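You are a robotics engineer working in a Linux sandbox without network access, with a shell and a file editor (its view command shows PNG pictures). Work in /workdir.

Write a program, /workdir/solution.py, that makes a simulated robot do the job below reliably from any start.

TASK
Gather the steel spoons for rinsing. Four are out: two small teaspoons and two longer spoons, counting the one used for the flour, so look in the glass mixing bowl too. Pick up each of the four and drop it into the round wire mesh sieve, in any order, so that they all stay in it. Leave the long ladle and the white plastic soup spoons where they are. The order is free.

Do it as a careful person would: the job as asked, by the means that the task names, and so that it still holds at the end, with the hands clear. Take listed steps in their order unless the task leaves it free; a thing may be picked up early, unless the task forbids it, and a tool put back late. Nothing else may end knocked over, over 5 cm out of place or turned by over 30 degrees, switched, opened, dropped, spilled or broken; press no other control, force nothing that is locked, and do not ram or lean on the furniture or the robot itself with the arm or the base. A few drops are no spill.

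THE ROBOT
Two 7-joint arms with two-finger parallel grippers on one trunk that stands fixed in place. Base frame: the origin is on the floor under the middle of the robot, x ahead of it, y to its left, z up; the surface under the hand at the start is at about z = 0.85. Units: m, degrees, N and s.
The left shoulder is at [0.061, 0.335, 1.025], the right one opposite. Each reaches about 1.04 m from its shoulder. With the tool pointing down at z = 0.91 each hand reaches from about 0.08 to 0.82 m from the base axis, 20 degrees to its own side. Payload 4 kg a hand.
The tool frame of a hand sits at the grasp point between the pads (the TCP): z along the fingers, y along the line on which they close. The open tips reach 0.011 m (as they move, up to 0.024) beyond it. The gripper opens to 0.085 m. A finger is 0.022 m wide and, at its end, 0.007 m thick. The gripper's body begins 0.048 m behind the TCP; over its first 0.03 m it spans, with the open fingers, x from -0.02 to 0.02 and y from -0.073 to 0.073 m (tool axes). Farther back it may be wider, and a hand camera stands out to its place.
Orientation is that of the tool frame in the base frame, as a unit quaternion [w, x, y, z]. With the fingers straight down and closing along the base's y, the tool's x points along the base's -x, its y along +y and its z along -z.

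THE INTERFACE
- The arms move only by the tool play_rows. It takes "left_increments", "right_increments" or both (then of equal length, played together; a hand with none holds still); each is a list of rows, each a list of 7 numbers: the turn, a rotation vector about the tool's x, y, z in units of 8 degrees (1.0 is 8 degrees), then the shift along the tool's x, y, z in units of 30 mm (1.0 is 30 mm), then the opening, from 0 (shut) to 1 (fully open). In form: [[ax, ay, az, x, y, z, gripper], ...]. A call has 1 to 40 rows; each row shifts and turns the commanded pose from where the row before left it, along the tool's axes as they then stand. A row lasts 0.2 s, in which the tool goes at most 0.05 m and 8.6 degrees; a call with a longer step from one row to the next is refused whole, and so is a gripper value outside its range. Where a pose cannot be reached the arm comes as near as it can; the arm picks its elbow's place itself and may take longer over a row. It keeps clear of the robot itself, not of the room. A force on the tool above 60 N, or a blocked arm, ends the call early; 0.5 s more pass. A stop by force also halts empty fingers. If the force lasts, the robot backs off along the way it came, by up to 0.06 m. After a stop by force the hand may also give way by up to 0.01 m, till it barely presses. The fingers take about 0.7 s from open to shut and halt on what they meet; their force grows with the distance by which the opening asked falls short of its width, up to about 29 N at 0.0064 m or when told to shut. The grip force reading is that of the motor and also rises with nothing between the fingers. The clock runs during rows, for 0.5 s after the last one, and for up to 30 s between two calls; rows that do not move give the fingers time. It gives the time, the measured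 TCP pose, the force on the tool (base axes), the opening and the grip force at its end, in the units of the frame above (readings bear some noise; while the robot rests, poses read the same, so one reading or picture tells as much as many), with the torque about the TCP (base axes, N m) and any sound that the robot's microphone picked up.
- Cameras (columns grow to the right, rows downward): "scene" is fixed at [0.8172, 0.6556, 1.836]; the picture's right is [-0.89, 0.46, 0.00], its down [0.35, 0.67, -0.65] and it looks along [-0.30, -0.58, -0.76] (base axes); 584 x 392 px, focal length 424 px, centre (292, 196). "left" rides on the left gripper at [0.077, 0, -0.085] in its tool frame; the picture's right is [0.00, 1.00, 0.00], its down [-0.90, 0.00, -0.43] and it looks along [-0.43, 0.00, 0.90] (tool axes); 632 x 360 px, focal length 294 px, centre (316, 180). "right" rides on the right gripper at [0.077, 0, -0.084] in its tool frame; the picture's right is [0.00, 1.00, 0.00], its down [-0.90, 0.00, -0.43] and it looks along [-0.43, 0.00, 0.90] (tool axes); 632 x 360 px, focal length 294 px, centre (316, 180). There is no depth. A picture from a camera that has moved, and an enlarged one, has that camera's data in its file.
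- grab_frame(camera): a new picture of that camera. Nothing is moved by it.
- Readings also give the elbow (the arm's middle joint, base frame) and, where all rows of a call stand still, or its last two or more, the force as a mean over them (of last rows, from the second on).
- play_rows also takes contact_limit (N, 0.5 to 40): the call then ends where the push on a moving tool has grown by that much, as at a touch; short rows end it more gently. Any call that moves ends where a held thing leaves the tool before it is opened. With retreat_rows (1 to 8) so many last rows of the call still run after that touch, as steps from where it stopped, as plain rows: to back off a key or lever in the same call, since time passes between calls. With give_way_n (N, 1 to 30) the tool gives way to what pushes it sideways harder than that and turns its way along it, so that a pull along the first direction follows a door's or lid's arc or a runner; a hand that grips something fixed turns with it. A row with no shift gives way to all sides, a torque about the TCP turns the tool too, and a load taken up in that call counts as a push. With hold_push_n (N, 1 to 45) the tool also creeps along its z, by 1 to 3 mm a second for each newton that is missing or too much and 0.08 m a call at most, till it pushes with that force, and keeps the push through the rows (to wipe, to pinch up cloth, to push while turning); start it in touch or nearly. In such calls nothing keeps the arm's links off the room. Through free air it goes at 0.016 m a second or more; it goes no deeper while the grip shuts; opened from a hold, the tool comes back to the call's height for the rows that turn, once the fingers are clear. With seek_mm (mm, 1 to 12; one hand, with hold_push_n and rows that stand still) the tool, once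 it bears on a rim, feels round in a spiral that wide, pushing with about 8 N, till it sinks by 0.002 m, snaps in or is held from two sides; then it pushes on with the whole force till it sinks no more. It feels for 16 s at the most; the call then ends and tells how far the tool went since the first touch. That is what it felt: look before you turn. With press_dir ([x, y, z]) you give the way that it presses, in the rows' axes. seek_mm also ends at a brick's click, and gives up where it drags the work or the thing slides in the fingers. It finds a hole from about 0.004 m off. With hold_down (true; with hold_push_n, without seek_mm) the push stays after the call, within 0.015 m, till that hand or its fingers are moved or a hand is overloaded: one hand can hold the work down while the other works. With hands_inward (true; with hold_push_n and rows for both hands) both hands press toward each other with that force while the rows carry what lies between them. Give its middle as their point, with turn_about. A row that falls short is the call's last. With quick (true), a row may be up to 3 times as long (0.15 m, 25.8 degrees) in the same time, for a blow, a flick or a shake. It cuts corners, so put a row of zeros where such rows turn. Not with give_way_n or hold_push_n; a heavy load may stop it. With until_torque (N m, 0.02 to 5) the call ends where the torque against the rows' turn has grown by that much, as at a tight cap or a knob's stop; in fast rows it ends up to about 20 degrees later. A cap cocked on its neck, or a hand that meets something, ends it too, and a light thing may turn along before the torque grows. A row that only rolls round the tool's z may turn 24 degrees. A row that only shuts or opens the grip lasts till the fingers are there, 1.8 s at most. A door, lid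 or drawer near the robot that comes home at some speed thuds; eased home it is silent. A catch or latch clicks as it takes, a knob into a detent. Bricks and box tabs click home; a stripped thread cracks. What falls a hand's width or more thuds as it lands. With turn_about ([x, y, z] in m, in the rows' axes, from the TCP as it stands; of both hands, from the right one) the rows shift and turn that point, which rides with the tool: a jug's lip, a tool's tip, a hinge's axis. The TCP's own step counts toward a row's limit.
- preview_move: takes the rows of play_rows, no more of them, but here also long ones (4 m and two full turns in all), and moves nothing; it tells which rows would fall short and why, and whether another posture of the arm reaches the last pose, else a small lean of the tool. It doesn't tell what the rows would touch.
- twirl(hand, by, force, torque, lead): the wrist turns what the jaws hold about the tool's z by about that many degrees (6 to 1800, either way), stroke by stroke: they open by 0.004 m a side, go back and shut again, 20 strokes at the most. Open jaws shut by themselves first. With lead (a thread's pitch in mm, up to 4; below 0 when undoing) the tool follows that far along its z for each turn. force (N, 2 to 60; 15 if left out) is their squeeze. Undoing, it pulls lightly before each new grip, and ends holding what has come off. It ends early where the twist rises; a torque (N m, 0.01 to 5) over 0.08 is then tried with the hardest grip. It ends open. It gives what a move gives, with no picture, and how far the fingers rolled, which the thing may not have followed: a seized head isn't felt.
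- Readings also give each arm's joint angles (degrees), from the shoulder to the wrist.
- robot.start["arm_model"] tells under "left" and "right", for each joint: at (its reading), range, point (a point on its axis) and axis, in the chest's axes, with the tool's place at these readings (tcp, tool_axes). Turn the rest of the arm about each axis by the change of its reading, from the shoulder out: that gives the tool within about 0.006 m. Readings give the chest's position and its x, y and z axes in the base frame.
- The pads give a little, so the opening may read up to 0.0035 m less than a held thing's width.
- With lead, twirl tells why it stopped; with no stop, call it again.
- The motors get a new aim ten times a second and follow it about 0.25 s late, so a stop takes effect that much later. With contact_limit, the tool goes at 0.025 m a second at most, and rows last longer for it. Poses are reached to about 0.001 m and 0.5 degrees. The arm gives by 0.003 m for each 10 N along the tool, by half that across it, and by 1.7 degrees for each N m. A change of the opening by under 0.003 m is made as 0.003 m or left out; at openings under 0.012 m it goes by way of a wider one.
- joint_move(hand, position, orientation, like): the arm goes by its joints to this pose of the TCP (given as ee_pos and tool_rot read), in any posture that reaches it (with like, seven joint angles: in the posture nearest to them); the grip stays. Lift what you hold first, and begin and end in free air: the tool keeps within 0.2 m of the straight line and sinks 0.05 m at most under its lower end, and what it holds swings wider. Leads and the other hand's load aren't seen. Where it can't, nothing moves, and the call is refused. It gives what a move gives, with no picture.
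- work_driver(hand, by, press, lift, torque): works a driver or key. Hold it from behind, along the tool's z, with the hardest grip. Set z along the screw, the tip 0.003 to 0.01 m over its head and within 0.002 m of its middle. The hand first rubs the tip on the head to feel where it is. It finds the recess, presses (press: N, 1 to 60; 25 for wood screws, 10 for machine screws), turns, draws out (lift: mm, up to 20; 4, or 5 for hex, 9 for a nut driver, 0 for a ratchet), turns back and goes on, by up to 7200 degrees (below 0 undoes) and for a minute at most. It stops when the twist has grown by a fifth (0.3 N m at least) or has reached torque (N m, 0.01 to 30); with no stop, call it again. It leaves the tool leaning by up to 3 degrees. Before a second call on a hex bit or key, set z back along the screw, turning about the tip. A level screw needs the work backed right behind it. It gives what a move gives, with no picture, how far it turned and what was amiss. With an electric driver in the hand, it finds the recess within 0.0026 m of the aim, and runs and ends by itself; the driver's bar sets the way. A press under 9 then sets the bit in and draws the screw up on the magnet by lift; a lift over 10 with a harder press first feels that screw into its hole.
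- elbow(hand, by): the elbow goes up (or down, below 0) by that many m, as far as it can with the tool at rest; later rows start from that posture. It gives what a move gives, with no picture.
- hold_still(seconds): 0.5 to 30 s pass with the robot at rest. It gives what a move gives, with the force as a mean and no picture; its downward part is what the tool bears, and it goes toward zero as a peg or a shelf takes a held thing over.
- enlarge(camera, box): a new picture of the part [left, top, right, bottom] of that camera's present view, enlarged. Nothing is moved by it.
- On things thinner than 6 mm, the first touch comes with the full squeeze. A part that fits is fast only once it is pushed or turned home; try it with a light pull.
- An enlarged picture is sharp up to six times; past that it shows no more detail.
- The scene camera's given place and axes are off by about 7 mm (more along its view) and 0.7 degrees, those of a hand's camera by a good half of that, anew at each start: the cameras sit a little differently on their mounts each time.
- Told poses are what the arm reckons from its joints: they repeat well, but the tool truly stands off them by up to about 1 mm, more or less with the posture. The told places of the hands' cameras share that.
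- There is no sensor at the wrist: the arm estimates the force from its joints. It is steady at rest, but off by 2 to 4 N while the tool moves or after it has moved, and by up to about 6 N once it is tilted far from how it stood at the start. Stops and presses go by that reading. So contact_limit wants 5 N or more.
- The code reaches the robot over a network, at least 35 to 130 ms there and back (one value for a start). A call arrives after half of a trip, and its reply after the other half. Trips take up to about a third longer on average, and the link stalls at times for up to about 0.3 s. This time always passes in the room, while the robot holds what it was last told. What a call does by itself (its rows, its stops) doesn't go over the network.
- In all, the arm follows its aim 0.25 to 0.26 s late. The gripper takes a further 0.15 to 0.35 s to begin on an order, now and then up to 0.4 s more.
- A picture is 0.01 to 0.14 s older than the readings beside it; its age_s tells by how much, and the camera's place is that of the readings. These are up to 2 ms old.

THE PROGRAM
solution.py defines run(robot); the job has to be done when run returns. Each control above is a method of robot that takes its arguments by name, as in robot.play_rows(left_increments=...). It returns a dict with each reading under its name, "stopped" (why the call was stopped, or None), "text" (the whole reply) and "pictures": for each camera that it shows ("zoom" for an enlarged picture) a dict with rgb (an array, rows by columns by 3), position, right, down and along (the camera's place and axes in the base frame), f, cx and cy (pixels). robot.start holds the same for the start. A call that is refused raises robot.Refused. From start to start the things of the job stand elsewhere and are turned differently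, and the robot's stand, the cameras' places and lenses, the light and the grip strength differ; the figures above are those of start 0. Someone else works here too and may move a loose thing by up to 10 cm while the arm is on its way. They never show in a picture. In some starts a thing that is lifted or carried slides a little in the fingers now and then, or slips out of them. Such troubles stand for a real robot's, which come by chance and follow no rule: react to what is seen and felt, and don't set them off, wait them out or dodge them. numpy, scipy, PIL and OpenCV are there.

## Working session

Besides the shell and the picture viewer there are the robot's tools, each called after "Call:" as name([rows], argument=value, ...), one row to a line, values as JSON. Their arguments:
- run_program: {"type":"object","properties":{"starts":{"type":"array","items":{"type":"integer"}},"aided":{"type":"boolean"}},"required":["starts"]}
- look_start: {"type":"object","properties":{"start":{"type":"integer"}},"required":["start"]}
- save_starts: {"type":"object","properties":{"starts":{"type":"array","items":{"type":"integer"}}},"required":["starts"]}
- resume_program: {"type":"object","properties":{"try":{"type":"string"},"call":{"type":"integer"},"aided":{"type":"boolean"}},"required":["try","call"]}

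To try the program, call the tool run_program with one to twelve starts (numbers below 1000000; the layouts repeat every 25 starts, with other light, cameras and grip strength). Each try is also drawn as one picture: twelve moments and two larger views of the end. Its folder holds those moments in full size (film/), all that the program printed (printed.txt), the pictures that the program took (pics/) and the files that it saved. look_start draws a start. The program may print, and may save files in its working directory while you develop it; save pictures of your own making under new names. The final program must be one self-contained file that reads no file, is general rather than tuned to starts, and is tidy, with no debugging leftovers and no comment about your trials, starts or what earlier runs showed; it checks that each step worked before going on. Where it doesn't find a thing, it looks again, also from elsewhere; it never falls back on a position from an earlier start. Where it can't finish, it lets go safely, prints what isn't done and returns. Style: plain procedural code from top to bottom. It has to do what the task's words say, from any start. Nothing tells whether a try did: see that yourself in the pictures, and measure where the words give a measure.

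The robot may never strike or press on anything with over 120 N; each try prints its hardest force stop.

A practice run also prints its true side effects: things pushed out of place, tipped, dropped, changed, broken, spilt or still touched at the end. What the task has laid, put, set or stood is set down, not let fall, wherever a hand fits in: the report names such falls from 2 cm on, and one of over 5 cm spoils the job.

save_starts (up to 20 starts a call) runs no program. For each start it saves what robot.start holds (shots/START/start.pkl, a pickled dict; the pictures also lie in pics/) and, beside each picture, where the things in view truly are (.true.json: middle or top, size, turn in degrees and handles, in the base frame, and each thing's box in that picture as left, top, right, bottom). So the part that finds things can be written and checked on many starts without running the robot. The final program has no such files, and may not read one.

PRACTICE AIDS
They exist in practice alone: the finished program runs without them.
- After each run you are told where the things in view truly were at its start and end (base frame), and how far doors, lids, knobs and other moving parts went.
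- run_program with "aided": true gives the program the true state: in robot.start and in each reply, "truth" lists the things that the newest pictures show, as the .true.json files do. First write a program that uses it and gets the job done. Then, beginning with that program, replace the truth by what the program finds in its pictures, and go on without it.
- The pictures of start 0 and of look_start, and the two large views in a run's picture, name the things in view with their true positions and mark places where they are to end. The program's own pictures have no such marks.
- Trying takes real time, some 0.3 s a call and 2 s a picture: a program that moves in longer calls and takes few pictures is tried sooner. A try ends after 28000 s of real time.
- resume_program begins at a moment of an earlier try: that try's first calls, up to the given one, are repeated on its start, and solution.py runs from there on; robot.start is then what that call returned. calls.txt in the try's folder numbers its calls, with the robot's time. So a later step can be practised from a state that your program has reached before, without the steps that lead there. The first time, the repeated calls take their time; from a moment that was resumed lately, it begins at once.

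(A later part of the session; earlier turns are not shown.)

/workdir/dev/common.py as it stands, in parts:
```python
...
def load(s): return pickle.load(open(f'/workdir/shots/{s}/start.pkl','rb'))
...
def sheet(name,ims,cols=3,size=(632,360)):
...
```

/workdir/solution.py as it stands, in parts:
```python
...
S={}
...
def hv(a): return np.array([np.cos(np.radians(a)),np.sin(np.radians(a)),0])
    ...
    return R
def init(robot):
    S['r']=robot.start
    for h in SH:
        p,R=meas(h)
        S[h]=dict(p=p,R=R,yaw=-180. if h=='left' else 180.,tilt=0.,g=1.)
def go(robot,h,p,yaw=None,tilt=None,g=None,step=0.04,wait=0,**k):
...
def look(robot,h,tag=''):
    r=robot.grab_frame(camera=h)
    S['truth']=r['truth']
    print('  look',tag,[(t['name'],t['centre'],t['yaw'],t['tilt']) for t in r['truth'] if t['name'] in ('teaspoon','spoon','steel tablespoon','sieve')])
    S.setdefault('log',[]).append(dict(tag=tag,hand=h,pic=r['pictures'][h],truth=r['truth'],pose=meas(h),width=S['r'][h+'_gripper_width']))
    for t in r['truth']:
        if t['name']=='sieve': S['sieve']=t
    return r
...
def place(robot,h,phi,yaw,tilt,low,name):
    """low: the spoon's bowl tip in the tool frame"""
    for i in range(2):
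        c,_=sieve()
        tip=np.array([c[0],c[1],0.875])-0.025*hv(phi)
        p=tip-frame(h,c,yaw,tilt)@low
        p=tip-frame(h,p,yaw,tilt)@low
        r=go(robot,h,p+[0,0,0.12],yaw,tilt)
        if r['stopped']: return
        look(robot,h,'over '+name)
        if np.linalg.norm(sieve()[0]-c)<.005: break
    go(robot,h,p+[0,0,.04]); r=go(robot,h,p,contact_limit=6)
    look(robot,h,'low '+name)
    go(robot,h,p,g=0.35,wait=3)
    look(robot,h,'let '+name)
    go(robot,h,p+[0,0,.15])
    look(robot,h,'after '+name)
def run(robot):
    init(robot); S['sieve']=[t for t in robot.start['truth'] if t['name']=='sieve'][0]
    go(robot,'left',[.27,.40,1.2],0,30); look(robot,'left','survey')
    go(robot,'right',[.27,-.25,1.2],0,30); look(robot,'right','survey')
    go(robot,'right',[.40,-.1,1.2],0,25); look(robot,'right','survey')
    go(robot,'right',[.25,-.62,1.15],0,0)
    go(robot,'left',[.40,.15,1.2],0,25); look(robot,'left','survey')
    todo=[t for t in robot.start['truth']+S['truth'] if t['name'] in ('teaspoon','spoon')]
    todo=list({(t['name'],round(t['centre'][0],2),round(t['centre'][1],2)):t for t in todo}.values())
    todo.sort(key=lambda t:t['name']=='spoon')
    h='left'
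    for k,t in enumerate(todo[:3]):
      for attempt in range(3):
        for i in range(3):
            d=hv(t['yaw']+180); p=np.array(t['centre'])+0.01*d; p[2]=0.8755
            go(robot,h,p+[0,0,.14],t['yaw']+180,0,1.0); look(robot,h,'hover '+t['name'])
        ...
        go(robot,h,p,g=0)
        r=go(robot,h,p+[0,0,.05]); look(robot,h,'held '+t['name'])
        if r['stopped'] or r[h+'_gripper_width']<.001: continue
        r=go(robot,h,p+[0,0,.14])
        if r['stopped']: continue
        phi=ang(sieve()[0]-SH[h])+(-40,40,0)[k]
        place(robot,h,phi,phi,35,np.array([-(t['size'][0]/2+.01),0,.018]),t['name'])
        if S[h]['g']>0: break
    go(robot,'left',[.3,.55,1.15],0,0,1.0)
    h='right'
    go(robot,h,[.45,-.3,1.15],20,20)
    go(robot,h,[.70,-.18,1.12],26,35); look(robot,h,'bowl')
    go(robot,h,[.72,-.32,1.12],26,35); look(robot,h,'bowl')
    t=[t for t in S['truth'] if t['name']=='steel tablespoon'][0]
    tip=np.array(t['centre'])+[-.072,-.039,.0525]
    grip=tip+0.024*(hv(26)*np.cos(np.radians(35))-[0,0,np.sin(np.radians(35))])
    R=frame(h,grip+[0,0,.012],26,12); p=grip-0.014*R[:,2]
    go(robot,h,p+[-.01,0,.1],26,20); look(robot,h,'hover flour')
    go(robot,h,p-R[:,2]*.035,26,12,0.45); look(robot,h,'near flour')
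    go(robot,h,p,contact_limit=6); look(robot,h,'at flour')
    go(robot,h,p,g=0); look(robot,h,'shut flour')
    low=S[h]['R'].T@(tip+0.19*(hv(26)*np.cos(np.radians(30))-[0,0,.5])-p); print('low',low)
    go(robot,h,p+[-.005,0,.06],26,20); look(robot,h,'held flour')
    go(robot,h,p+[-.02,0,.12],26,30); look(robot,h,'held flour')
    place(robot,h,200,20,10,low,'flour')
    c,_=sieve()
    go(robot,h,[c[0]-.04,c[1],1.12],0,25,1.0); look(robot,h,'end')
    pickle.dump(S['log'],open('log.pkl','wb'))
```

```bash
cd /workdir; grep -v "^  look" runs/006_start0/printed.txt | cut -c1-150 | head -52; cat >> dev/common.py <<'E'
def log(run):
    L=pickle.load(open(glob.glob(f'/workdir/runs/{run}*/log.pkl')[0],'rb'))
    for i,l in enumerate(L): l['pic']['name']=f"{run}:{i} {l['tag']}"
    return L
E
python3 -c "
import sys; sys.path.insert(0,'dev')
from common import *
L=log('006')
print([(i,l['tag']) for i,l in enumerate(L)])
sheet('a',[L[i]['pic'] for i in (0,1,4,5,6,7,8,9,22,30,31,32,34,35,36,38)],4,(474,270))
"
```

```text
l [0.27 0.4  1.2 ] 0 30 err [ 0.2  0.2 -0.4] 0.19 None [-37, -31, 4, 106, -17, 82, 40] [2.5, -1.0, 0.5] 0.0853 0.1 6.0 []
r [ 0.27 -0.25  1.2 ] 0 30 err [-0.3  0.2 -0.2] 0.36 None [-31, -39, -19, 105, -18, 83, 10] [1.9, -0.7, -0.6] 0.0853 0.2 12.0 []
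r [ 0.4 -0.1  1.2] 0 25 err [ 0.2  0.3 -0.2] 0.18 None [-66, -26, -71, 82, -21, 81, -10] [0.1, -0.1, 0.9] 0.0853 0.1 13.6 []
r [ 0.25 -0.62  1.15] 0 0 err [0.2 1.8 0.3] 0.28 None [-57, 4, -1, 83, 0, 93, 57] [-0.9, -0.9, -0.1] 0.0853 0.1 17.7 []
l [0.4  0.15 1.2 ] 0 25 err [ 1.  -0.5  0. ] 0.12 None [-62, -25, -62, 87, -21, 80, -3] [-1.0, 1.4, 2.8] 0.0853 0.0 19.8 []
l [0.307 0.181 1.015] 3 0 err [ 0.3 -0.3 -0.2] 0.29 None [-74, -21, -80, 111, -22, 74, -2] [-0.2, 0.7, 4.3] 0.0853 0.1 21.7 []
l [0.307 0.181 0.9  ] 3 0 err [0.3 0.4 0.4] 0.33 None [-93, -28, -99, 125, -35, 56, 11] [2.7, -1.3, 2.8] 0.0296 0.1 23.4 []
l [0.307 0.181 0.876] 3 0 err [0.2 0.1 0.7] 0.33 None [-97, -31, -104, 127, -39, 52, 15] [0.5, 1.2, 3.3] 0.0296 0.0 25.0 []
l [0.307 0.181 0.876] 3 0 err [0.2 0.1 0.6] 0.33 None [-97, -31, -104, 127, -39, 52, 15] [0.4, 1.3, 3.3] 0.0072 28.0 26.1 []
l [0.307 0.181 0.926] 3 0 err [ 0.3 -0.4  0.8] 0.33 None [-88, -27, -94, 122, -31, 60, 7] [0.9, -0.8, 1.5] 0.0072 28.3 27.2 []
l [0.307 0.181 1.015] 3 0 err [ 0.5 -0.3  0.7] 0.33 None [-74, -22, -80, 111, -22, 74, -2] [0.1, 0.0, -2.0] 0.0072 28.7 28.4 []
l [ 0.353 -0.235  1.056] -101 35 err [ 0.1 -0.5  0.6] 0.27 None [-109, -34, -138, 74, -58, 71, 81] [3.2, 0.9, 0.3] 0.0072 28.2 32.2 []
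l [ 0.353 -0.235  0.976] -101 35 err [ 1.3 -0.3  1.3] 0.11 None [-110, -38, -141, 83, -63, 62, 91] [0.3, 0.9, 1.0] 0.0072 28.7 33.1 []
l [ 0.353 -0.235  0.936] -101 35 err [ 0.3 -0.4 -0.3] 0.24 None [-110, -41, -142, 87, -67, 59, 96] [1.3, -0.2, 2.6] 0.0072 27.9 35.3 []
l [ 0.353 -0.235  0.936] -101 35 err [ 0.3 -0.3 -0.2] 0.24 None [-110, -41, -142, 87, -67, 59, 96] [1.4, -0.4, 2.5] 0.0299 0.1 37.1 []
l [ 0.353 -0.235  1.086] -101 35 err [ 0.  -0.2 -0. ] 0.28 None [-109, -33, -138, 70, -56, 74, 77] [1.4, -0.7, 1.6] 0.0299 0.1 38.5 []
l [0.57  0.11  1.015] -180 0 err [ 0.6  0.1 -0.2] 0.11 None [-140, -40, -140, 61, -24, 87, 175] [-0.3, 0.2, 1.2] 0.0853 0.0 41.9 []
l [0.57 0.11 0.9 ] -180 0 err [-0.6 -0.2  0. ] 0.2 None [-142, -43, -148, 75, -23, 68, 176] [0.5, 0.8, 1.0] 0.0299 0.0 43.6 []
l [0.57  0.11  0.876] -180 0 err [ 0.1 -0.4  0.2] 0.16 None [-143, -45, -150, 77, -23, 65, 176] [2.3, 0.2, 2.2] 0.0299 0.1 45.2 []
l [0.57  0.11  0.876] -180 0 err [ 0.1 -0.4  0.2] 0.16 None [-143, -45, -150, 77, -23, 65, 176] [2.2, 0.6, 2.0] 0.0072 27.7 46.4 []
l [0.57  0.11  0.926] -180 0 err [ 0.  -0.9  0.2] 0.16 None [-143, -42, -149, 72, -21, 72, 174] [0.0, -0.1, 0.4] 0.0072 27.9 47.3 []
l [0.57  0.11  1.015] -180 0 err [ 0.2 -0.5  0.9] 0.16 None [-144, -38, -149, 62, -19, 85, 172] [-0.1, -0.1, 0.5] 0.0072 28.1 48.6 []
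l [ 0.386 -0.216  1.056] -21 35 err [ 7.8 13.3 -1.6] 6.79 None [-81, -37, -119, 79, -24, 50, -15] [1.0, 1.6, 2.9] 0.0072 27.9 54.7 []
short
l [ 0.386 -0.216  0.976] -28 35 err [ 0.1 -0.  -0.2] 0.11 None [-85, -38, -133, 87, -15, 34, -24] [1.2, 1.7, 1.6] 0.0072 28.9 55.9 []
l [ 0.386 -0.216  0.936] -28 35 err [ 0.6 -0.   0.4] 0.11 None [-87, -40, -137, 90, -13, 28, -27] [1.3, 0.0, 3.6] 0.0072 27.9 58.0 []
l [ 0.386 -0.216  0.936] -28 35 err [ 0.3 -0.2  0.3] 0.11 None [-87, -40, -137, 90, -13, 28, -27] [1.0, -0.1, 3.9] 0.0299 0.0 60.0 []
l [ 0.386 -0.216  1.086] -28 35 err [ 0.1 -0.1 -0.4] 0.11 None [-86, -32, -133, 75, -8, 51, -27] [-0.4, 1.5, 1.7] 0.0299 0.1 62.1 []
l [0.413 0.396 1.015] 106 0 err [ 0.5 -0.6  0.1] 0.19 None [-137, -24, -101, 101, -25, 76, -64] [1.1, 0.2, 0.8] 0.0853 0.0 67.5 []
l [0.413 0.396 0.9  ] 106 0 err [ 0.2 -0.6  0.2] 0.37 None [-146, -33, -111, 114, -36, 59, -55] [0.4, -0.1, 2.5] 0.0299 0.1 68.7 []
l [0.413 0.396 0.876] 106 0 err [-0.  -0.4 -0.1] 0.28 None [-148, -35, -114, 116, -40, 56, -51] [0.8, 0.9, 3.6] 0.0299 0.1 70.3 []
l [0.413 0.396 0.876] 106 0 err [-0.1 -0.4  0. ] 0.31 None [-148, -35, -114, 116, -39, 56, -51] [0.6, 1.3, 3.7] 0.0084 28.9 71.4 []
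l [0.413 0.396 0.926] 106 0 err [ 0.3  0.5 -0.4] 0.37 None [-144, -31, -109, 111, -33, 62, -57] [0.2, -0.4, 0.9] 0.0084 28.5 73.1 []
l [0.413 0.396 1.015] 106 0 err [-0.2  0.7  0. ] 0.28 None [-137, -24, -101, 101, -24, 76, -65] [-0.6, -0.8, 0.2] 0.0084 29.0 74.3 []
l [ 0.383 -0.249  1.07 ] -61 35 err [0.8 0.1 0.1] 0.55 None [-107, -27, -156, 79, -23, 42, 19] [-0.4, 1.0, 1.1] 0.0084 29.0 80.0 []
l [ 0.383 -0.249  0.99 ] -61 35 err [1.  0.3 0.6] 0.28 None [-105, -32, -153, 88, -33, 31, 29] [-0.2, 1.5, 2.3] 0.0084 29.0 81.0 []
l [ 0.383 -0.249  0.95 ] -61 35 err [0.8 0.3 0. ] 0.17 None [-107, -34, -156, 91, -37, 26, 34] [-1.2, 0.7, 3.8] 0.0084 29.2 83.1 []
l [ 0.383 -0.249  0.95 ] -61 35 err [0.7 0.5 0. ] 0.28 None [-107, -34, -156, 91, -37, 26, 34] [-1.3, 0.5, 2.7] 0.0299 0.0 85.1 []
l [ 0.383 -0.249  1.1  ] -61 35 err [-0.3  0.2  0.4] 0.21 None [-100, -28, -143, 74, -29, 50, 22] [0.4, 1.7, 0.7] 0.0299 0.1 86.5 []
l [0.3  0.55 1.15] 0 0 err [-0.6 -0.7  0.3] 0.28 None [-103, 34, -108, 85, 33, 104, 1] [0.7, 0.8, 1.0] 0.0853 0.1 92.1 []
r [ 0.45 -0.3   1.15] 20 20 err [ 0.   0.2 -0.4] 0.11 None [-36, -3, -32, 93, -10, 71, 26] [0.5, 1.3, -1.8] 0.0853 0.1 95.4 []
r [ 0.7  -0.18  1.12] 26 35 err [-0.3 -0.7  0.3] 0.25 None [-12, 28, -36, 71, 12, 51, 6] [0.4, 0.5, -1.0] 0.0853 0.0 98.0 []
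r [ 0.72 -0.32  1.12] 26 35 err [-0.8 -0.1 -0.1] 0.16 None [-29, 32, -39, 66, 6, 55, 24] [0.9, 1.6, -1.3] 0.0853 0.0 99.6 []
r [ 0.751 -0.249  1.057] 26 20 err [-0.4 -0.9 -0.3] 0.05 None [-7, 45, -29, 45, 16, 74, 13] [0.4, 1.4, -0.4] 0.0853 0.0 101.5 []
r [ 0.755 -0.252  0.992] 26 12 err [-0.6  0.4 -1.4] 0.18 None [-3, 52, -26, 39, 18, 80, 13] [-1.2, 1.1, 0.1] 0.0383 0.0 103.9 []
r [ 0.761 -0.249  0.957] 26 12 err [ 0.   0.3 -1. ] 0.18 None [-3, 54, -26, 42, 18, 75, 13] [0.4, 0.0, 0.8] 0.0383 0.0 105.9 []
r [ 0.761 -0.249  0.957] 26 12 err [ 0.1  0.3 -0.9] 0.22 None [-3, 54, -26, 42, 18, 75, 13] [0.0, -0.3, 1.7] 0.0165 28.5 107.3 []
low [1.24829556e-01 1.00587553e-16 1.23582326e-01]
r [ 0.756 -0.249  1.017] 26 20 err [ 0.2 -0.  -1.4] 0.31 None [-8, 47, -30, 50, 17, 69, 12] [0.3, 0.3, -1.7] 0.0165 28.2 108.3 []
r [ 0.741 -0.249  1.077] 26 30 err [ 0.   0.7 -0.8] 0.14 None [-15, 37, -34, 62, 13, 57, 13] [-0.9, 0.5, -1.2] 0.0165 28.8 109.4 []
r [ 0.247 -0.246  1.095] 20 10 err [-0.4  1.5 -0.5] 0.34 None [-29, -28, -26, 115, -16, 82, 26] [-0.5, 0.5, -1.4] 0.0165 28.4 112.6 []
r [ 0.247 -0.246  1.015] 20 10 err [0.7 1.2 0.1] 0.24 None [-30, -26, -31, 128, -18, 66, 28] [0.1, 0.1, 0.5] 0.0165 28.7 113.8 []
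[(0, 'survey'), (1, 'survey'), (2, 'survey'), (3, 'survey'), (4, 'hover teaspoon'), (5, 'near teaspoon'), (6, 'held teaspoon'), (7, 'over teaspoon'), (8, 'low teaspoon'), (9, 'let teaspoon'), (10, 'after teaspoon'), (11, 'hover teaspoon'), (12, 'near teaspoon'), (13, 'held teaspoon'), (14, 'over teaspoon'), (15, 'low teaspoon'), (16, 'let teaspoon'), (17, 'after teaspoon'), (18, 'hover spoon'), (19, 'near spoon'), (20, 'held spoon'), (21, 'over spoon'), (22, 'low spoon'), (23, 'let spoon'), (24, 'after spoon'), (25, 'bowl'), (26, 'bowl'), (27, 'hover flour'), (28, 'near flour'), (29, 'at flour'), (30, 'shut flour'), (31, 'held flour'), (32, 'held flour'), (33, 'over flour'), (34, 'low flour'), (35, 'let flour'), (36, 'after flour'), (37, 'end')]Traceback (most recent call last):
  File "<string>", line 6, in <module>
    sheet('a',[L[i]['pic'] for i in (0,1,4,5,6,7,8,9,22,30,31,32,34,35,36,38)],4,(474,270))
               ~^^^
IndexError: list index out of range
```

View /workdir/out/a.png

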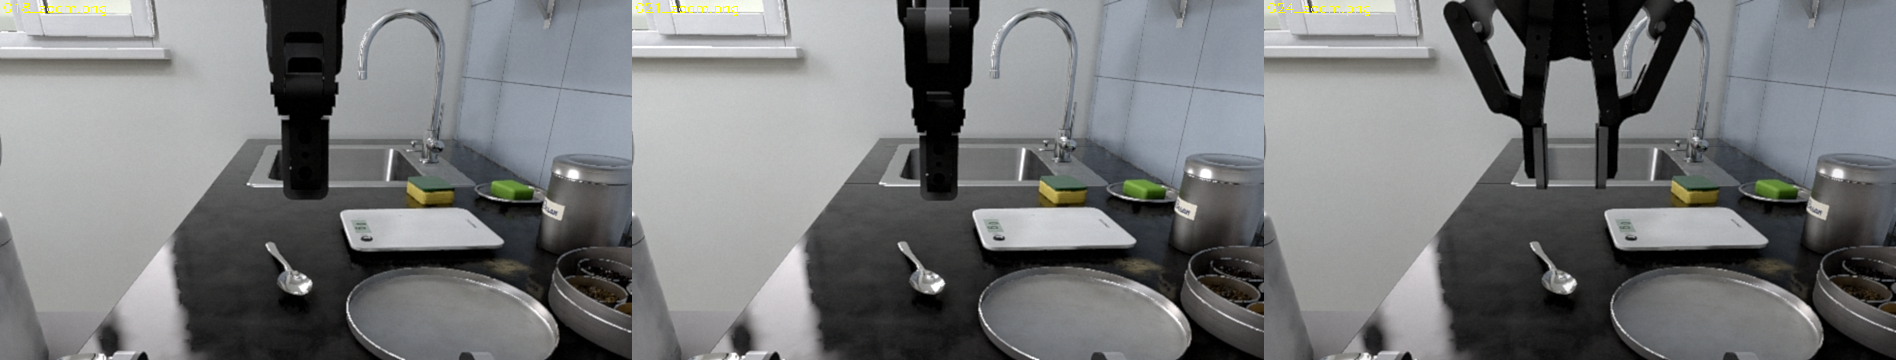

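```bash
cd /workdir; python3 -c "
import sys; sys.path.insert(0,'dev')
from common import *
L=log('006')
for i in (6,8,9,15,16,22,23,29,30,31,32,33,34): print(i,L[i]['tag'],[(t['name'][:6],t['centre'],t['yaw'],t['tilt']) for t in L[i]['truth'] if t['name'] in (('steel tablespoon',) if i>25 else ('sieve','teaspoon' if i<20 else 'spoon'))])
sheet('a',[L[i]['pic'] for i in (0,1,4,5,6,7,8,9,22,29,30,31,33,34,35,37)],4,(474,270))
"
```

```text
6 held teaspoon [('teaspo', [0.297, 0.18, 0.907], -177.0, 0), ('sieve', [0.34, -0.139, 0.896], 106.0, 0), ('teaspo', [0.58, 0.11, 0.857], 0.0, 0)]
8 low teaspoon [('teaspo', [0.353, -0.238, 0.914], 78.0, 35), ('sieve', [0.338, -0.14, 0.897], 106.0, 2), ('teaspo', [0.58, 0.11, 0.857], 0.0, 0)]
9 let teaspoon [('teaspo', [0.353, -0.22, 0.891], 83.0, 38), ('sieve', [0.34, -0.139, 0.896], 106.0, 1), ('teaspo', [0.58, 0.11, 0.857], 0.0, 0)]
15 low teaspoon [('teaspo', [0.354, -0.22, 0.891], 84.0, 40), ('sieve', [0.342, -0.138, 0.896], 106.0, 3), ('teaspo', [0.388, -0.217, 0.916], 152.0, 32)]
16 let teaspoon [('teaspo', [0.353, -0.22, 0.891], 81.0, 37), ('sieve', [0.34, -0.139, 0.896], 106.0, 0), ('teaspo', [0.369, -0.206, 0.889], 162.0, 32)]
22 low spoon [('sieve', [0.34, -0.139, 0.896], 106.0, 0), ('spoon', [0.385, -0.25, 0.932], 119.0, 31)]
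23 let spoon [('sieve', [0.34, -0.139, 0.896], 106.0, 0), ('spoon', [0.374, -0.221, 0.912], 115.0, 36)]
29 at flour [('steel ', [0.818, -0.217, 0.905], -152.0, 20)]
30 shut flour [('steel ', [0.82, -0.218, 0.905], -150.0, 20)]
31 held flour [('steel ', [0.821, -0.216, 0.973], -151.0, 14)]
32 held flour [('steel ', [0.812, -0.213, 1.048], -151.0, 10)]
33 over flour [('steel ', [0.306, -0.222, 1.041], -156.0, 22)]
34 low flour [('steel ', [0.316, -0.219, 0.937], -154.0, 19)]
```

View /workdir/out/a.png

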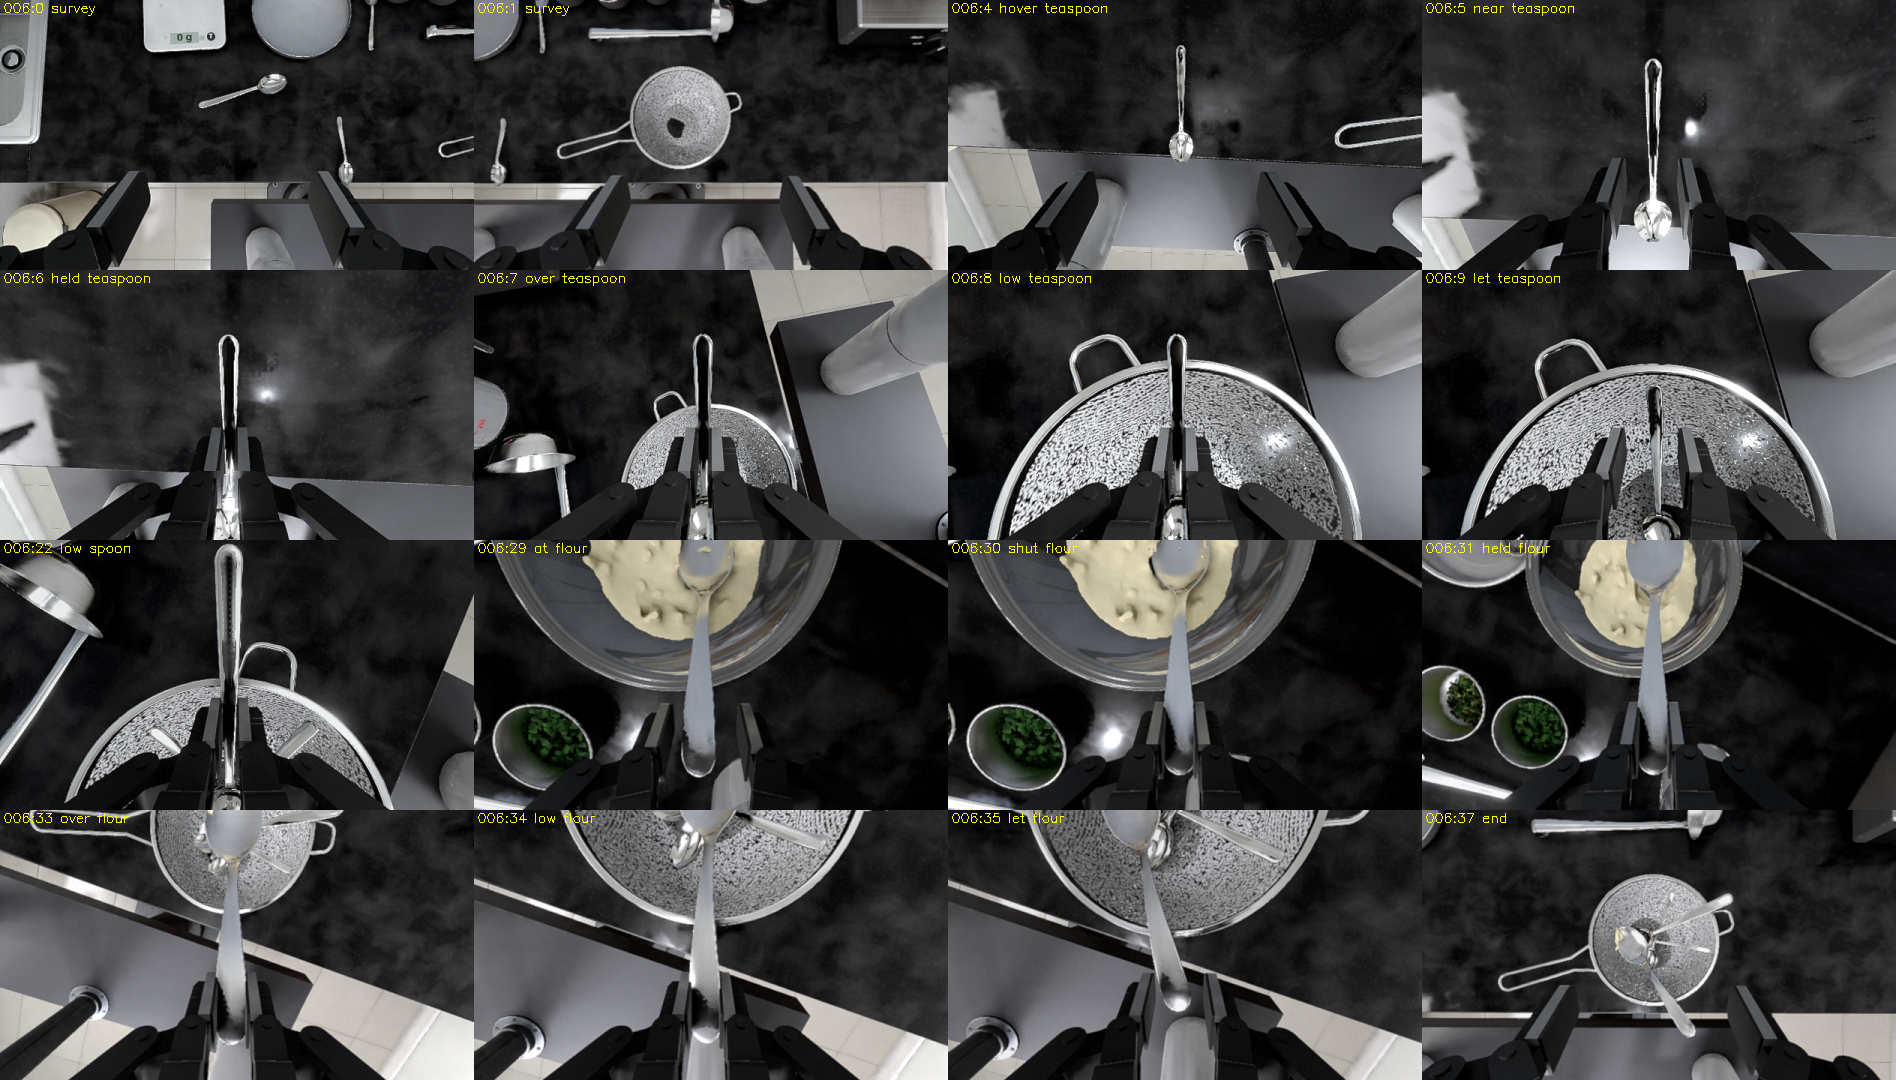

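```bash
cd /workdir; python3 - <<'E'
s=open('solution.py').read()
s=s.replace("S={}\n","S={}\nimport builtins\nOUT=open('trace.txt','w')\ndef print(*a): builtins.print(*a,file=OUT,flush=True)\n",1)
s=s.replace("tip=np.array([c[0],c[1],0.875])-0.025*hv(phi)","tip=np.array([c[0],c[1],0.892])-0.03*hv(phi)")
s=s.replace("""    go(robot,'left',[.27,.40,1.2],0,30); look(robot,'left','survey')
    go(robot,'right',[.27,-.25,1.2],0,30); look(robot,'right','survey')
    go(robot,'right',[.40,-.1,1.2],0,25); look(robot,'right','survey')
    go(robot,'right',[.25,-.62,1.15],0,0)
    go(robot,'left',[.40,.15,1.2],0,25); look(robot,'left','survey')
""","""    go(robot,'left',[.42,.42,1.2],-160,20); look(robot,'left','survey')
    go(robot,'right',[.42,-.15,1.2],180,20); look(robot,'right','survey')
    go(robot,'right',[.36,-.58,1.15],90,0)
    go(robot,'left',[.47,.15,1.2],-180,12); look(robot,'left','survey')
""")
s=s.replace("go(robot,'left',[.3,.55,1.15],0,0,1.0)","go(robot,'left',[.42,.5,1.15],-60,0,1.0)")
s=s.replace("go(robot,h,[c[0]-.04,c[1],1.12],0,25,1.0)","go(robot,h,[c[0]+.04,c[1],1.12],0,5,1.0)")
s=s.replace("    pickle.dump(S['log'],open('log.pkl','wb'))\n","")
s=s.replace("def run(robot):","def run(robot):\n    try: job(robot)\n    finally: pickle.dump(S['log'],open('log.pkl','wb'))\ndef job(robot):")
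s=s.replace("    look(robot,h,'let '+name)\n","").replace("; look(robot,h,'at flour')","").replace("; look(robot,h,'shut flour')","")
s=s.replace("S['sieve']=[t for t in robot.start['truth'] if t['name']=='sieve'][0]","")
s=s.replace("init(robot); \n","init(robot)\n")
s=s.replace("todo=[t for t in robot.start['truth']+S['truth'] if","todo=[t for t in sum([l['truth'] for l in S['log']],[]) if")
open('solution.py','w').write(s)
E
cp solution.py dev/aided1.py
```

```text
(no output)
```

Call:
run_program(starts=[1,3,5,6,10,11,12,15], aided=true)

```text
start 1: the program ran to its end; ended at 106 s after 91 calls; force stops 0; side effects: none; picture: runs/007_start1/film.png
truly, at the start (base frame, m): teaspoon middle [0.393, 0.181, 0.857], turned 53.0 degrees; sieve middle [0.368, -0.089, 0.896], turned 95.0 degrees; teaspoon middle [0.63, 0.11, 0.857], turned 0.0 degrees; spoon middle [0.363, 0.383, 0.859], turned -158.0 degrees; steel tablespoon middle [0.868, -0.217, 0.905], turned -152.0 degrees; ladle middle [0.6, -0.15, 0.894], turned -86.0 degrees; spice box lid middle [0.645, 0.26, 0.857], turned -90.0 degrees; chopped coriander bowl middle [0.705, -0.14, 0.868], turned -90.0 degrees; chopped green chilli bowl middle [0.695, -0.045, 0.868], turned -90.0 degrees; kitchen scale tare button middle [0.582, 0.45, 0.869], slid to -0.0 (shut 0.0, open 0.002); measuring jug middle [0.715, -0.365, 0.922], turned -125.0 degrees; chopped onion bowl middle [0.7, 0.05, 0.868], turned -90.0 degrees
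truly, at the end (base frame, m): teaspoon middle [0.361, -0.17, 0.891], turned 73.0 degrees; sieve middle [0.37, -0.088, 0.896], turned 94.0 degrees; teaspoon middle [0.63, 0.11, 0.857], turned 0.0 degrees; spoon middle [0.488, -0.182, 0.859], turned -111.0 degrees; steel tablespoon middle [0.349, -0.162, 0.908], turned -162.0 degrees; ladle middle [0.6, -0.15, 0.894], turned -86.0 degrees; kitchen scale middle [0.665, 0.51, 0.859], turned -87.0 degrees; chopped coriander bowl middle [0.705, -0.14, 0.868], turned -90.0 degrees; chopped green chilli bowl middle [0.695, -0.045, 0.868], turned -90.0 degrees; measuring jug middle [0.715, -0.365, 0.922], turned -125.0 degrees; chopped onion bowl middle [0.7, 0.05, 0.868], turned -90.0 degrees; spice box lid middle [0.645, 0.26, 0.857], turned -90.0 degrees
truly, parts that move: kitchen scale tare button slides from 0 (shut) to 2 (open) mm: -0 at the start, -0 to -0 on the way, -0 at the end

start 3: the program ran to its end; ended at 129 s after 85 calls; force stops 0; side effects: none; picture: runs/007_start3/film.png
truly, at the start (base frame, m): teaspoon middle [0.351, 0.301, 0.857], turned -44.0 degrees; sieve middle [0.37, -0.082, 0.896], turned 89.0 degrees; teaspoon middle [0.58, 0.11, 0.857], turned 0.0 degrees; spoon middle [0.343, 0.498, 0.859], turned 25.0 degrees; steel tablespoon middle [0.818, -0.217, 0.905], turned -152.0 degrees; ladle middle [0.55, -0.15, 0.894], turned -86.0 degrees; chopped coriander bowl middle [0.655, -0.14, 0.868], turned -90.0 degrees; chopped green chilli bowl middle [0.645, -0.045, 0.868], turned -90.0 degrees; chopped onion bowl middle [0.65, 0.05, 0.868], turned -90.0 degrees; measuring jug middle [0.665, -0.365, 0.922], turned -125.0 degrees; kitchen scale tare button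 middle [0.532, 0.45, 0.869], slid to -0.0 (shut 0.0, open 0.002); spice box lid middle [0.595, 0.26, 0.857], turned -90.0 degrees
truly, at the end (base frame, m): teaspoon middle [0.375, -0.167, 0.891], turned 86.0 degrees; sieve middle [0.372, -0.082, 0.896], turned 89.0 degrees; teaspoon middle [0.384, -0.152, 0.888], turned 169.0 degrees; spoon middle [0.426, -0.143, 0.912], turned 152.0 degrees; steel tablespoon middle [0.325, -0.172, 0.926], turned -159.0 degrees; ladle middle [0.55, -0.15, 0.894], turned -86.0 degrees; kitchen scale tare button middle [0.532, 0.45, 0.869], slid to -0.0 (shut 0.0, open 0.002); kitchen scale middle [0.615, 0.51, 0.859], turned -87.0 degrees; chopped coriander bowl middle [0.655, -0.14, 0.868], turned -90.0 degrees; chopped green chilli bowl middle [0.645, -0.045, 0.868], turned -90.0 degrees; measuring jug middle [0.665, -0.365, 0.922], turned -125.0 degrees; chopped onion bowl middle [0.65, 0.05, 0.868], turned -90.0 degrees; spice box lid middle [0.595, 0.26, 0.857], turned -90.0 degrees
truly, parts that move: kitchen scale tare button slides from 0 (shut) to 2 (open) mm: -0 at the start, -0 to -0 on the way, -0 at the end

start 5: the program ran to its end; ended at 108 s after 84 calls; force stops 0; side effects: none; picture: runs/007_start5/film.png
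truly, at the start (base frame, m): teaspoon middle [0.306, 0.204, 0.857], turned 84.0 degrees; sieve middle [0.267, -0.21, 0.896], turned 98.0 degrees; teaspoon middle [0.358, 0.201, 0.857], turned 91.0 degrees; spoon middle [0.243, 0.405, 0.859], turned -42.0 degrees; steel tablespoon middle [0.768, -0.217, 0.905], turned -152.0 degrees; spice box lid middle [0.545, 0.26, 0.857], turned -90.0 degrees; kitchen scale tare button middle [0.482, 0.45, 0.869], slid to -0.0 (shut 0.0, open 0.002); ladle middle [0.5, -0.15, 0.894], turned -86.0 degrees; chopped green chilli bowl middle [0.595, -0.045, 0.868], turned -90.0 degrees; chopped coriander bowl middle [0.605, -0.14, 0.868], turned -90.0 degrees; chopped onion bowl middle [0.6, 0.05, 0.868], turned -90.0 degrees; kitchen scale middle [0.565, 0.51, 0.859], turned -87.0 degrees; cumin seed cup middle [0.703, 0.274, 0.868], turned -90.0 degrees; coriander powder cup middle [0.722, 0.213, 0.868], turned -90.0 degrees; measuring jug middle [0.615, -0.365, 0.922], turned -125.0 degrees
truly, at the end (base frame, m): teaspoon middle [0.264, -0.292, 0.891], turned 77.0 degrees; sieve middle [0.267, -0.21, 0.896], turned 98.0 degrees; teaspoon middle [0.294, -0.279, 0.892], turned 124.0 degrees; spoon middle [0.283, -0.298, 0.912], turned 119.0 degrees; steel tablespoon middle [0.23, -0.268, 0.913], turned -140.0 degrees; ladle middle [0.5, -0.15, 0.894], turned -86.0 degrees; kitchen scale middle [0.565, 0.51, 0.859], turned -87.0 degrees; measuring jug middle [0.615, -0.365, 0.922], turned -125.0 degrees; spice box lid middle [0.545, 0.26, 0.857], turned -90.0 degrees; chopped coriander bowl middle [0.605, -0.14, 0.868], turned -90.0 degrees; gram flour canister lid middle [0.79, 0.46, 0.97], turned -90.0 degrees; steel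 tumbler middle [0.8, 0.57, 1.351], turned -90.0 degrees; steel tumbler middle [0.812, 0.475, 1.351], turned -50.0 degrees; chopped green chilli bowl middle [0.595, -0.045, 0.868], turned -90.0 degrees; steel tumbler middle [0.8, 0.38, 1.351], turned -10.0 degrees; gram flour canister middle [0.79, 0.46, 0.912], turned -90.0 degrees
truly, parts that move: kitchen scale tare button slides from 0 (shut) to 2 (open) mm: -0 at the start, -0 to -0 on the way, -0 at the end; big burner knob turns from 0 (shut) to 170 (open) degrees: 0 at the start, 0 to 0 on the way, 0 at the end; top brown cabinet drawer slides from 0 (shut) to 575 (open) mm: 0 at the start, 0 to 0 on the way, 0 at the end

start 6: the program ran to its end; ended at 136 s after 95 calls; force stops 0; side effects: none; picture: runs/007_start6/film.png
truly, at the start (base frame, m): teaspoon middle [0.342, 0.317, 0.857], turned -67.0 degrees; sieve middle [0.361, -0.093, 0.896], turned -81.0 degrees; teaspoon middle [0.63, 0.11, 0.857], turned 0.0 degrees; spoon middle [0.417, 0.468, 0.859], turned 10.0 degrees; steel tablespoon middle [0.868, -0.217, 0.905], turned -152.0 degrees; ladle middle [0.6, -0.15, 0.894], turned -86.0 degrees; chopped green chilli bowl middle [0.695, -0.045, 0.868], turned -90.0 degrees; chopped coriander bowl middle [0.705, -0.14, 0.868], turned -90.0 degrees; chopped onion bowl middle [0.7, 0.05, 0.868], turned -90.0 degrees; kitchen scale tare button middle [0.582, 0.45, 0.869], slid to -0.0 (shut 0.0, open 0.002); measuring jug middle [0.715, -0.365, 0.922], turned -125.0 degrees; spice box lid middle [0.645, 0.26, 0.857], turned -90.0 degrees
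truly, at the end (base frame, m): teaspoon middle [0.35, -0.07, 0.898], turned 85.0 degrees; sieve middle [0.359, -0.093, 0.896], turned -81.0 degrees; teaspoon middle [0.364, -0.043, 0.891], turned 166.0 degrees; spoon middle [0.369, -0.065, 0.905], turned 107.0 degrees; steel tablespoon middle [0.302, -0.031, 0.907], turned -141.0 degrees; kitchen scale tare button middle [0.582, 0.45, 0.869], slid to -0.0 (shut 0.0, open 0.002); ladle middle [0.6, -0.15, 0.894], turned -86.0 degrees; kitchen scale middle [0.665, 0.51, 0.859], turned -87.0 degrees; chopped green chilli bowl middle [0.695, -0.045, 0.868], turned -90.0 degrees; chopped onion bowl middle [0.7, 0.05, 0.868], turned -90.0 degrees; chopped coriander bowl middle [0.705, -0.14, 0.868], turned -90.0 degrees; spice box lid middle [0.645, 0.26, 0.857], turned -90.0 degrees
truly, parts that move: kitchen scale tare button slides from 0 (shut) to 2 (open) mm: -0 at the start, -0 to -0 on the way, -0 at the end

start 10: the program ran to its end; ended at 95 s after 91 calls; force stops 0; side effects: none; picture: runs/007_start10/film.png
truly, at the start (base frame, m): teaspoon middle [0.297, 0.158, 0.857], turned -6.0 degrees; sieve middle [0.353, -0.176, 0.896], turned 96.0 degrees; teaspoon middle [0.58, 0.11, 0.857], turned 0.0 degrees; spoon middle [0.27, 0.476, 0.859], turned 77.0 degrees; steel tablespoon middle [0.818, -0.217, 0.905], turned -152.0 degrees; ladle middle [0.55, -0.15, 0.894], turned -86.0 degrees; chopped coriander bowl middle [0.655, -0.14, 0.868], turned -90.0 degrees; chopped green chilli bowl middle [0.645, -0.045, 0.868], turned -90.0 degrees; spice box lid middle [0.595, 0.26, 0.857], turned -90.0 degrees; chopped onion bowl middle [0.65, 0.05, 0.868], turned -90.0 degrees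; measuring jug middle [0.665, -0.365, 0.922], turned -125.0 degrees; kitchen scale tare button middle [0.532, 0.45, 0.869], slid to -0.0 (shut 0.0, open 0.002)
truly, at the end (base frame, m): teaspoon middle [0.297, -0.051, 0.857], turned -87.0 degrees; sieve middle [0.355, -0.174, 0.896], turned 95.0 degrees; teaspoon middle [0.58, 0.11, 0.857], turned 0.0 degrees; spoon middle [0.382, -0.269, 0.911], turned 120.0 degrees; steel tablespoon middle [0.828, -0.224, 0.904], turned -142.0 degrees; ladle middle [0.55, -0.15, 0.894], turned -86.0 degrees; measuring jug middle [0.665, -0.365, 0.922], turned -125.0 degrees; chopped coriander bowl middle [0.655, -0.14, 0.868], turned -90.0 degrees; chopped green chilli bowl middle [0.645, -0.045, 0.868], turned -90.0 degrees
truly, parts that move: kitchen scale tare button slides from 0 (shut) to 2 (open) mm: -0 at the start, -0 to -0 on the way, -0 at the end; top brown cabinet drawer slides from 0 (shut) to 575 (open) mm: 0 at the start, 0 to 0 on the way, 0 at the end; second brown cabinet drawer slides from 0 (shut) to 575 (open) mm: 0 at the start, 0 to 0 on the way, 0 at the end

start 11: the program ran to its end; ended at 77 s after 98 calls; force stops 0; side effects: none; picture: runs/007_start11/film.png
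truly, at the start (base frame, m): teaspoon middle [0.366, 0.193, 0.857], turned 107.0 degrees; sieve middle [0.344, -0.265, 0.896], turned 95.0 degrees; teaspoon middle [0.45, 0.007, 0.857], turned -8.0 degrees; spoon middle [0.366, 0.455, 0.859], turned 147.0 degrees; steel tablespoon middle [0.818, -0.267, 0.905], turned -152.0 degrees; ladle middle [0.55, -0.2, 0.894], turned -86.0 degrees; spice box lid middle [0.595, 0.21, 0.857], turned -90.0 degrees; chopped green chilli bowl middle [0.645, -0.095, 0.868], turned -90.0 degrees; kitchen scale tare button middle [0.532, 0.4, 0.869], slid to -0.0 (shut 0.0, open 0.002); chopped coriander bowl middle [0.655, -0.19, 0.868], turned -90.0 degrees; chopped onion bowl middle [0.65, 0.0, 0.868], turned -90.0 degrees
truly, at the end (base frame, m): teaspoon middle [0.359, -0.206, 0.895], turned 46.0 degrees; sieve middle [0.338, -0.253, 0.889], turned 97.0 degrees; teaspoon middle [0.45, 0.007, 0.857], turned -8.0 degrees; spoon middle [0.366, 0.455, 0.859], turned 147.0 degrees; steel tablespoon middle [0.818, -0.267, 0.905], turned -152.0 degrees; ladle middle [0.55, -0.2, 0.894], turned -86.0 degrees; chopped coriander bowl middle [0.655, -0.19, 0.868], turned -90.0 degrees; chopped green chilli bowl middle [0.645, -0.095, 0.868], turned -90.0 degrees; measuring jug middle [0.665, -0.415, 0.922], turned -125.0 degrees; chopped onion bowl middle [0.65, 0.0, 0.868], turned -90.0 degrees
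truly, parts that move: kitchen scale tare button slides from 0 (shut) to 2 (open) mm: -0 at the start, -0 to -0 on the way, -0 at the end

start 12: the program ran to its end; ended at 151 s after 97 calls; force stops 0; side effects: none; picture: runs/007_start12/film.png
truly, at the start (base frame, m): teaspoon middle [0.306, 0.372, 0.857], turned -8.0 degrees; sieve middle [0.303, -0.04, 0.896], turned -98.0 degrees; teaspoon middle [0.53, 0.11, 0.857], turned 0.0 degrees; spoon middle [0.332, 0.287, 0.859], turned -4.0 degrees; steel tablespoon middle [0.768, -0.217, 0.905], turned -152.0 degrees; ladle middle [0.5, -0.15, 0.894], turned -86.0 degrees; chopped green chilli bowl middle [0.595, -0.045, 0.868], turned -90.0 degrees; chopped coriander bowl middle [0.605, -0.14, 0.868], turned -90.0 degrees; chopped onion bowl middle [0.6, 0.05, 0.868], turned -90.0 degrees; kitchen scale tare button middle [0.482, 0.45, 0.869], slid to -0.0 (shut 0.0, open 0.002); measuring jug middle [0.615, -0.365, 0.922], turned -125.0 degrees
truly, at the end (base frame, m): teaspoon middle [0.313, -0.019, 0.898], turned 79.0 degrees; sieve middle [0.303, -0.04, 0.896], turned -98.0 degrees; teaspoon middle [0.327, 0.012, 0.888], turned 162.0 degrees; spoon middle [0.344, -0.016, 0.907], turned 104.0 degrees; steel tablespoon middle [0.27, 0.019, 0.906], turned -141.0 degrees; kitchen scale middle [0.565, 0.51, 0.859], turned -87.0 degrees; chopped onion bowl middle [0.6, 0.05, 0.868], turned -90.0 degrees; chopped green chilli bowl middle [0.595, -0.045, 0.868], turned -90.0 degrees; ladle middle [0.5, -0.15, 0.894], turned -86.0 degrees; chopped coriander bowl middle [0.605, -0.14, 0.868], turned -90.0 degrees; spice box lid middle [0.545, 0.26, 0.857], turned -90.0 degrees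; gram flour canister lid middle [0.79, 0.46, 0.97], turned -90.0 degrees; sponge middle [0.64, 0.725, 0.866]; steel tumbler middle [0.812, 0.475, 1.351], turned -50.0 degrees; steel tumbler middle [0.8, 0.38, 1.351], turned -10.0 degrees; gram flour canister middle [0.79, 0.46, 0.912], turned -90.0 degrees
truly, parts that move: kitchen scale tare button slides from 0 (shut) to 2 (open) mm: -0 at the start, -0 to -0 on the way, -0 at the end

start 15: the program ran to its end; ended at 96 s after 98 calls; force stops 0; side effects: mixing bowl was pushed out of place; water jug was pushed out of place; picture: runs/007_start15/film.png
truly, at the start (base frame, m): teaspoon middle [0.258, 0.222, 0.857], turned 110.0 degrees; sieve middle [0.34, -0.174, 0.896], turned 73.0 degrees; teaspoon middle [0.451, 0.116, 0.857], turned 75.0 degrees; spoon middle [0.344, 0.556, 0.859], turned 124.0 degrees; steel tablespoon middle [0.818, -0.167, 0.905], turned -152.0 degrees; ladle middle [0.55, -0.1, 0.894], turned -86.0 degrees; chopped coriander bowl middle [0.655, -0.09, 0.868], turned -90.0 degrees; chopped green chilli bowl middle [0.645, 0.005, 0.868], turned -90.0 degrees; measuring jug middle [0.665, -0.315, 0.922], turned -125.0 degrees; chopped onion bowl middle [0.65, 0.1, 0.868], turned -90.0 degrees
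truly, at the end (base frame, m): teaspoon middle [0.324, -0.243, 0.905], turned 79.0 degrees; sieve middle [0.347, -0.164, 0.889], turned 73.0 degrees; teaspoon middle [0.451, 0.116, 0.857], turned 75.0 degrees; spoon middle [0.344, 0.556, 0.859], turned 124.0 degrees; steel tablespoon middle [0.423, -0.14, 0.887], turned 22.0 degrees; ladle middle [0.529, -0.1, 0.89], turned -86.0 degrees; measuring jug middle [0.572, -0.312, 0.922], turned -113.0 degrees; chopped coriander bowl middle [0.655, -0.09, 0.868], turned -90.0 degrees; chopped green chilli bowl middle [0.645, 0.005, 0.868], turned -90.0 degrees; glass mixing bowl middle [0.725, -0.262, 0.89], turned -50.0 degrees; chopped onion bowl middle [0.65, 0.1, 0.868], turned -90.0 degrees
truly, parts that move: kitchen scale tare button slides from 0 (shut) to 2 (open) mm: -0 at the start, -0 to -0 on the way, -0 at the end; big burner knob turns from 0 (shut) to 170 (open) degrees: 0 at the start, 0 to 0 on the way, 0 at the end
```

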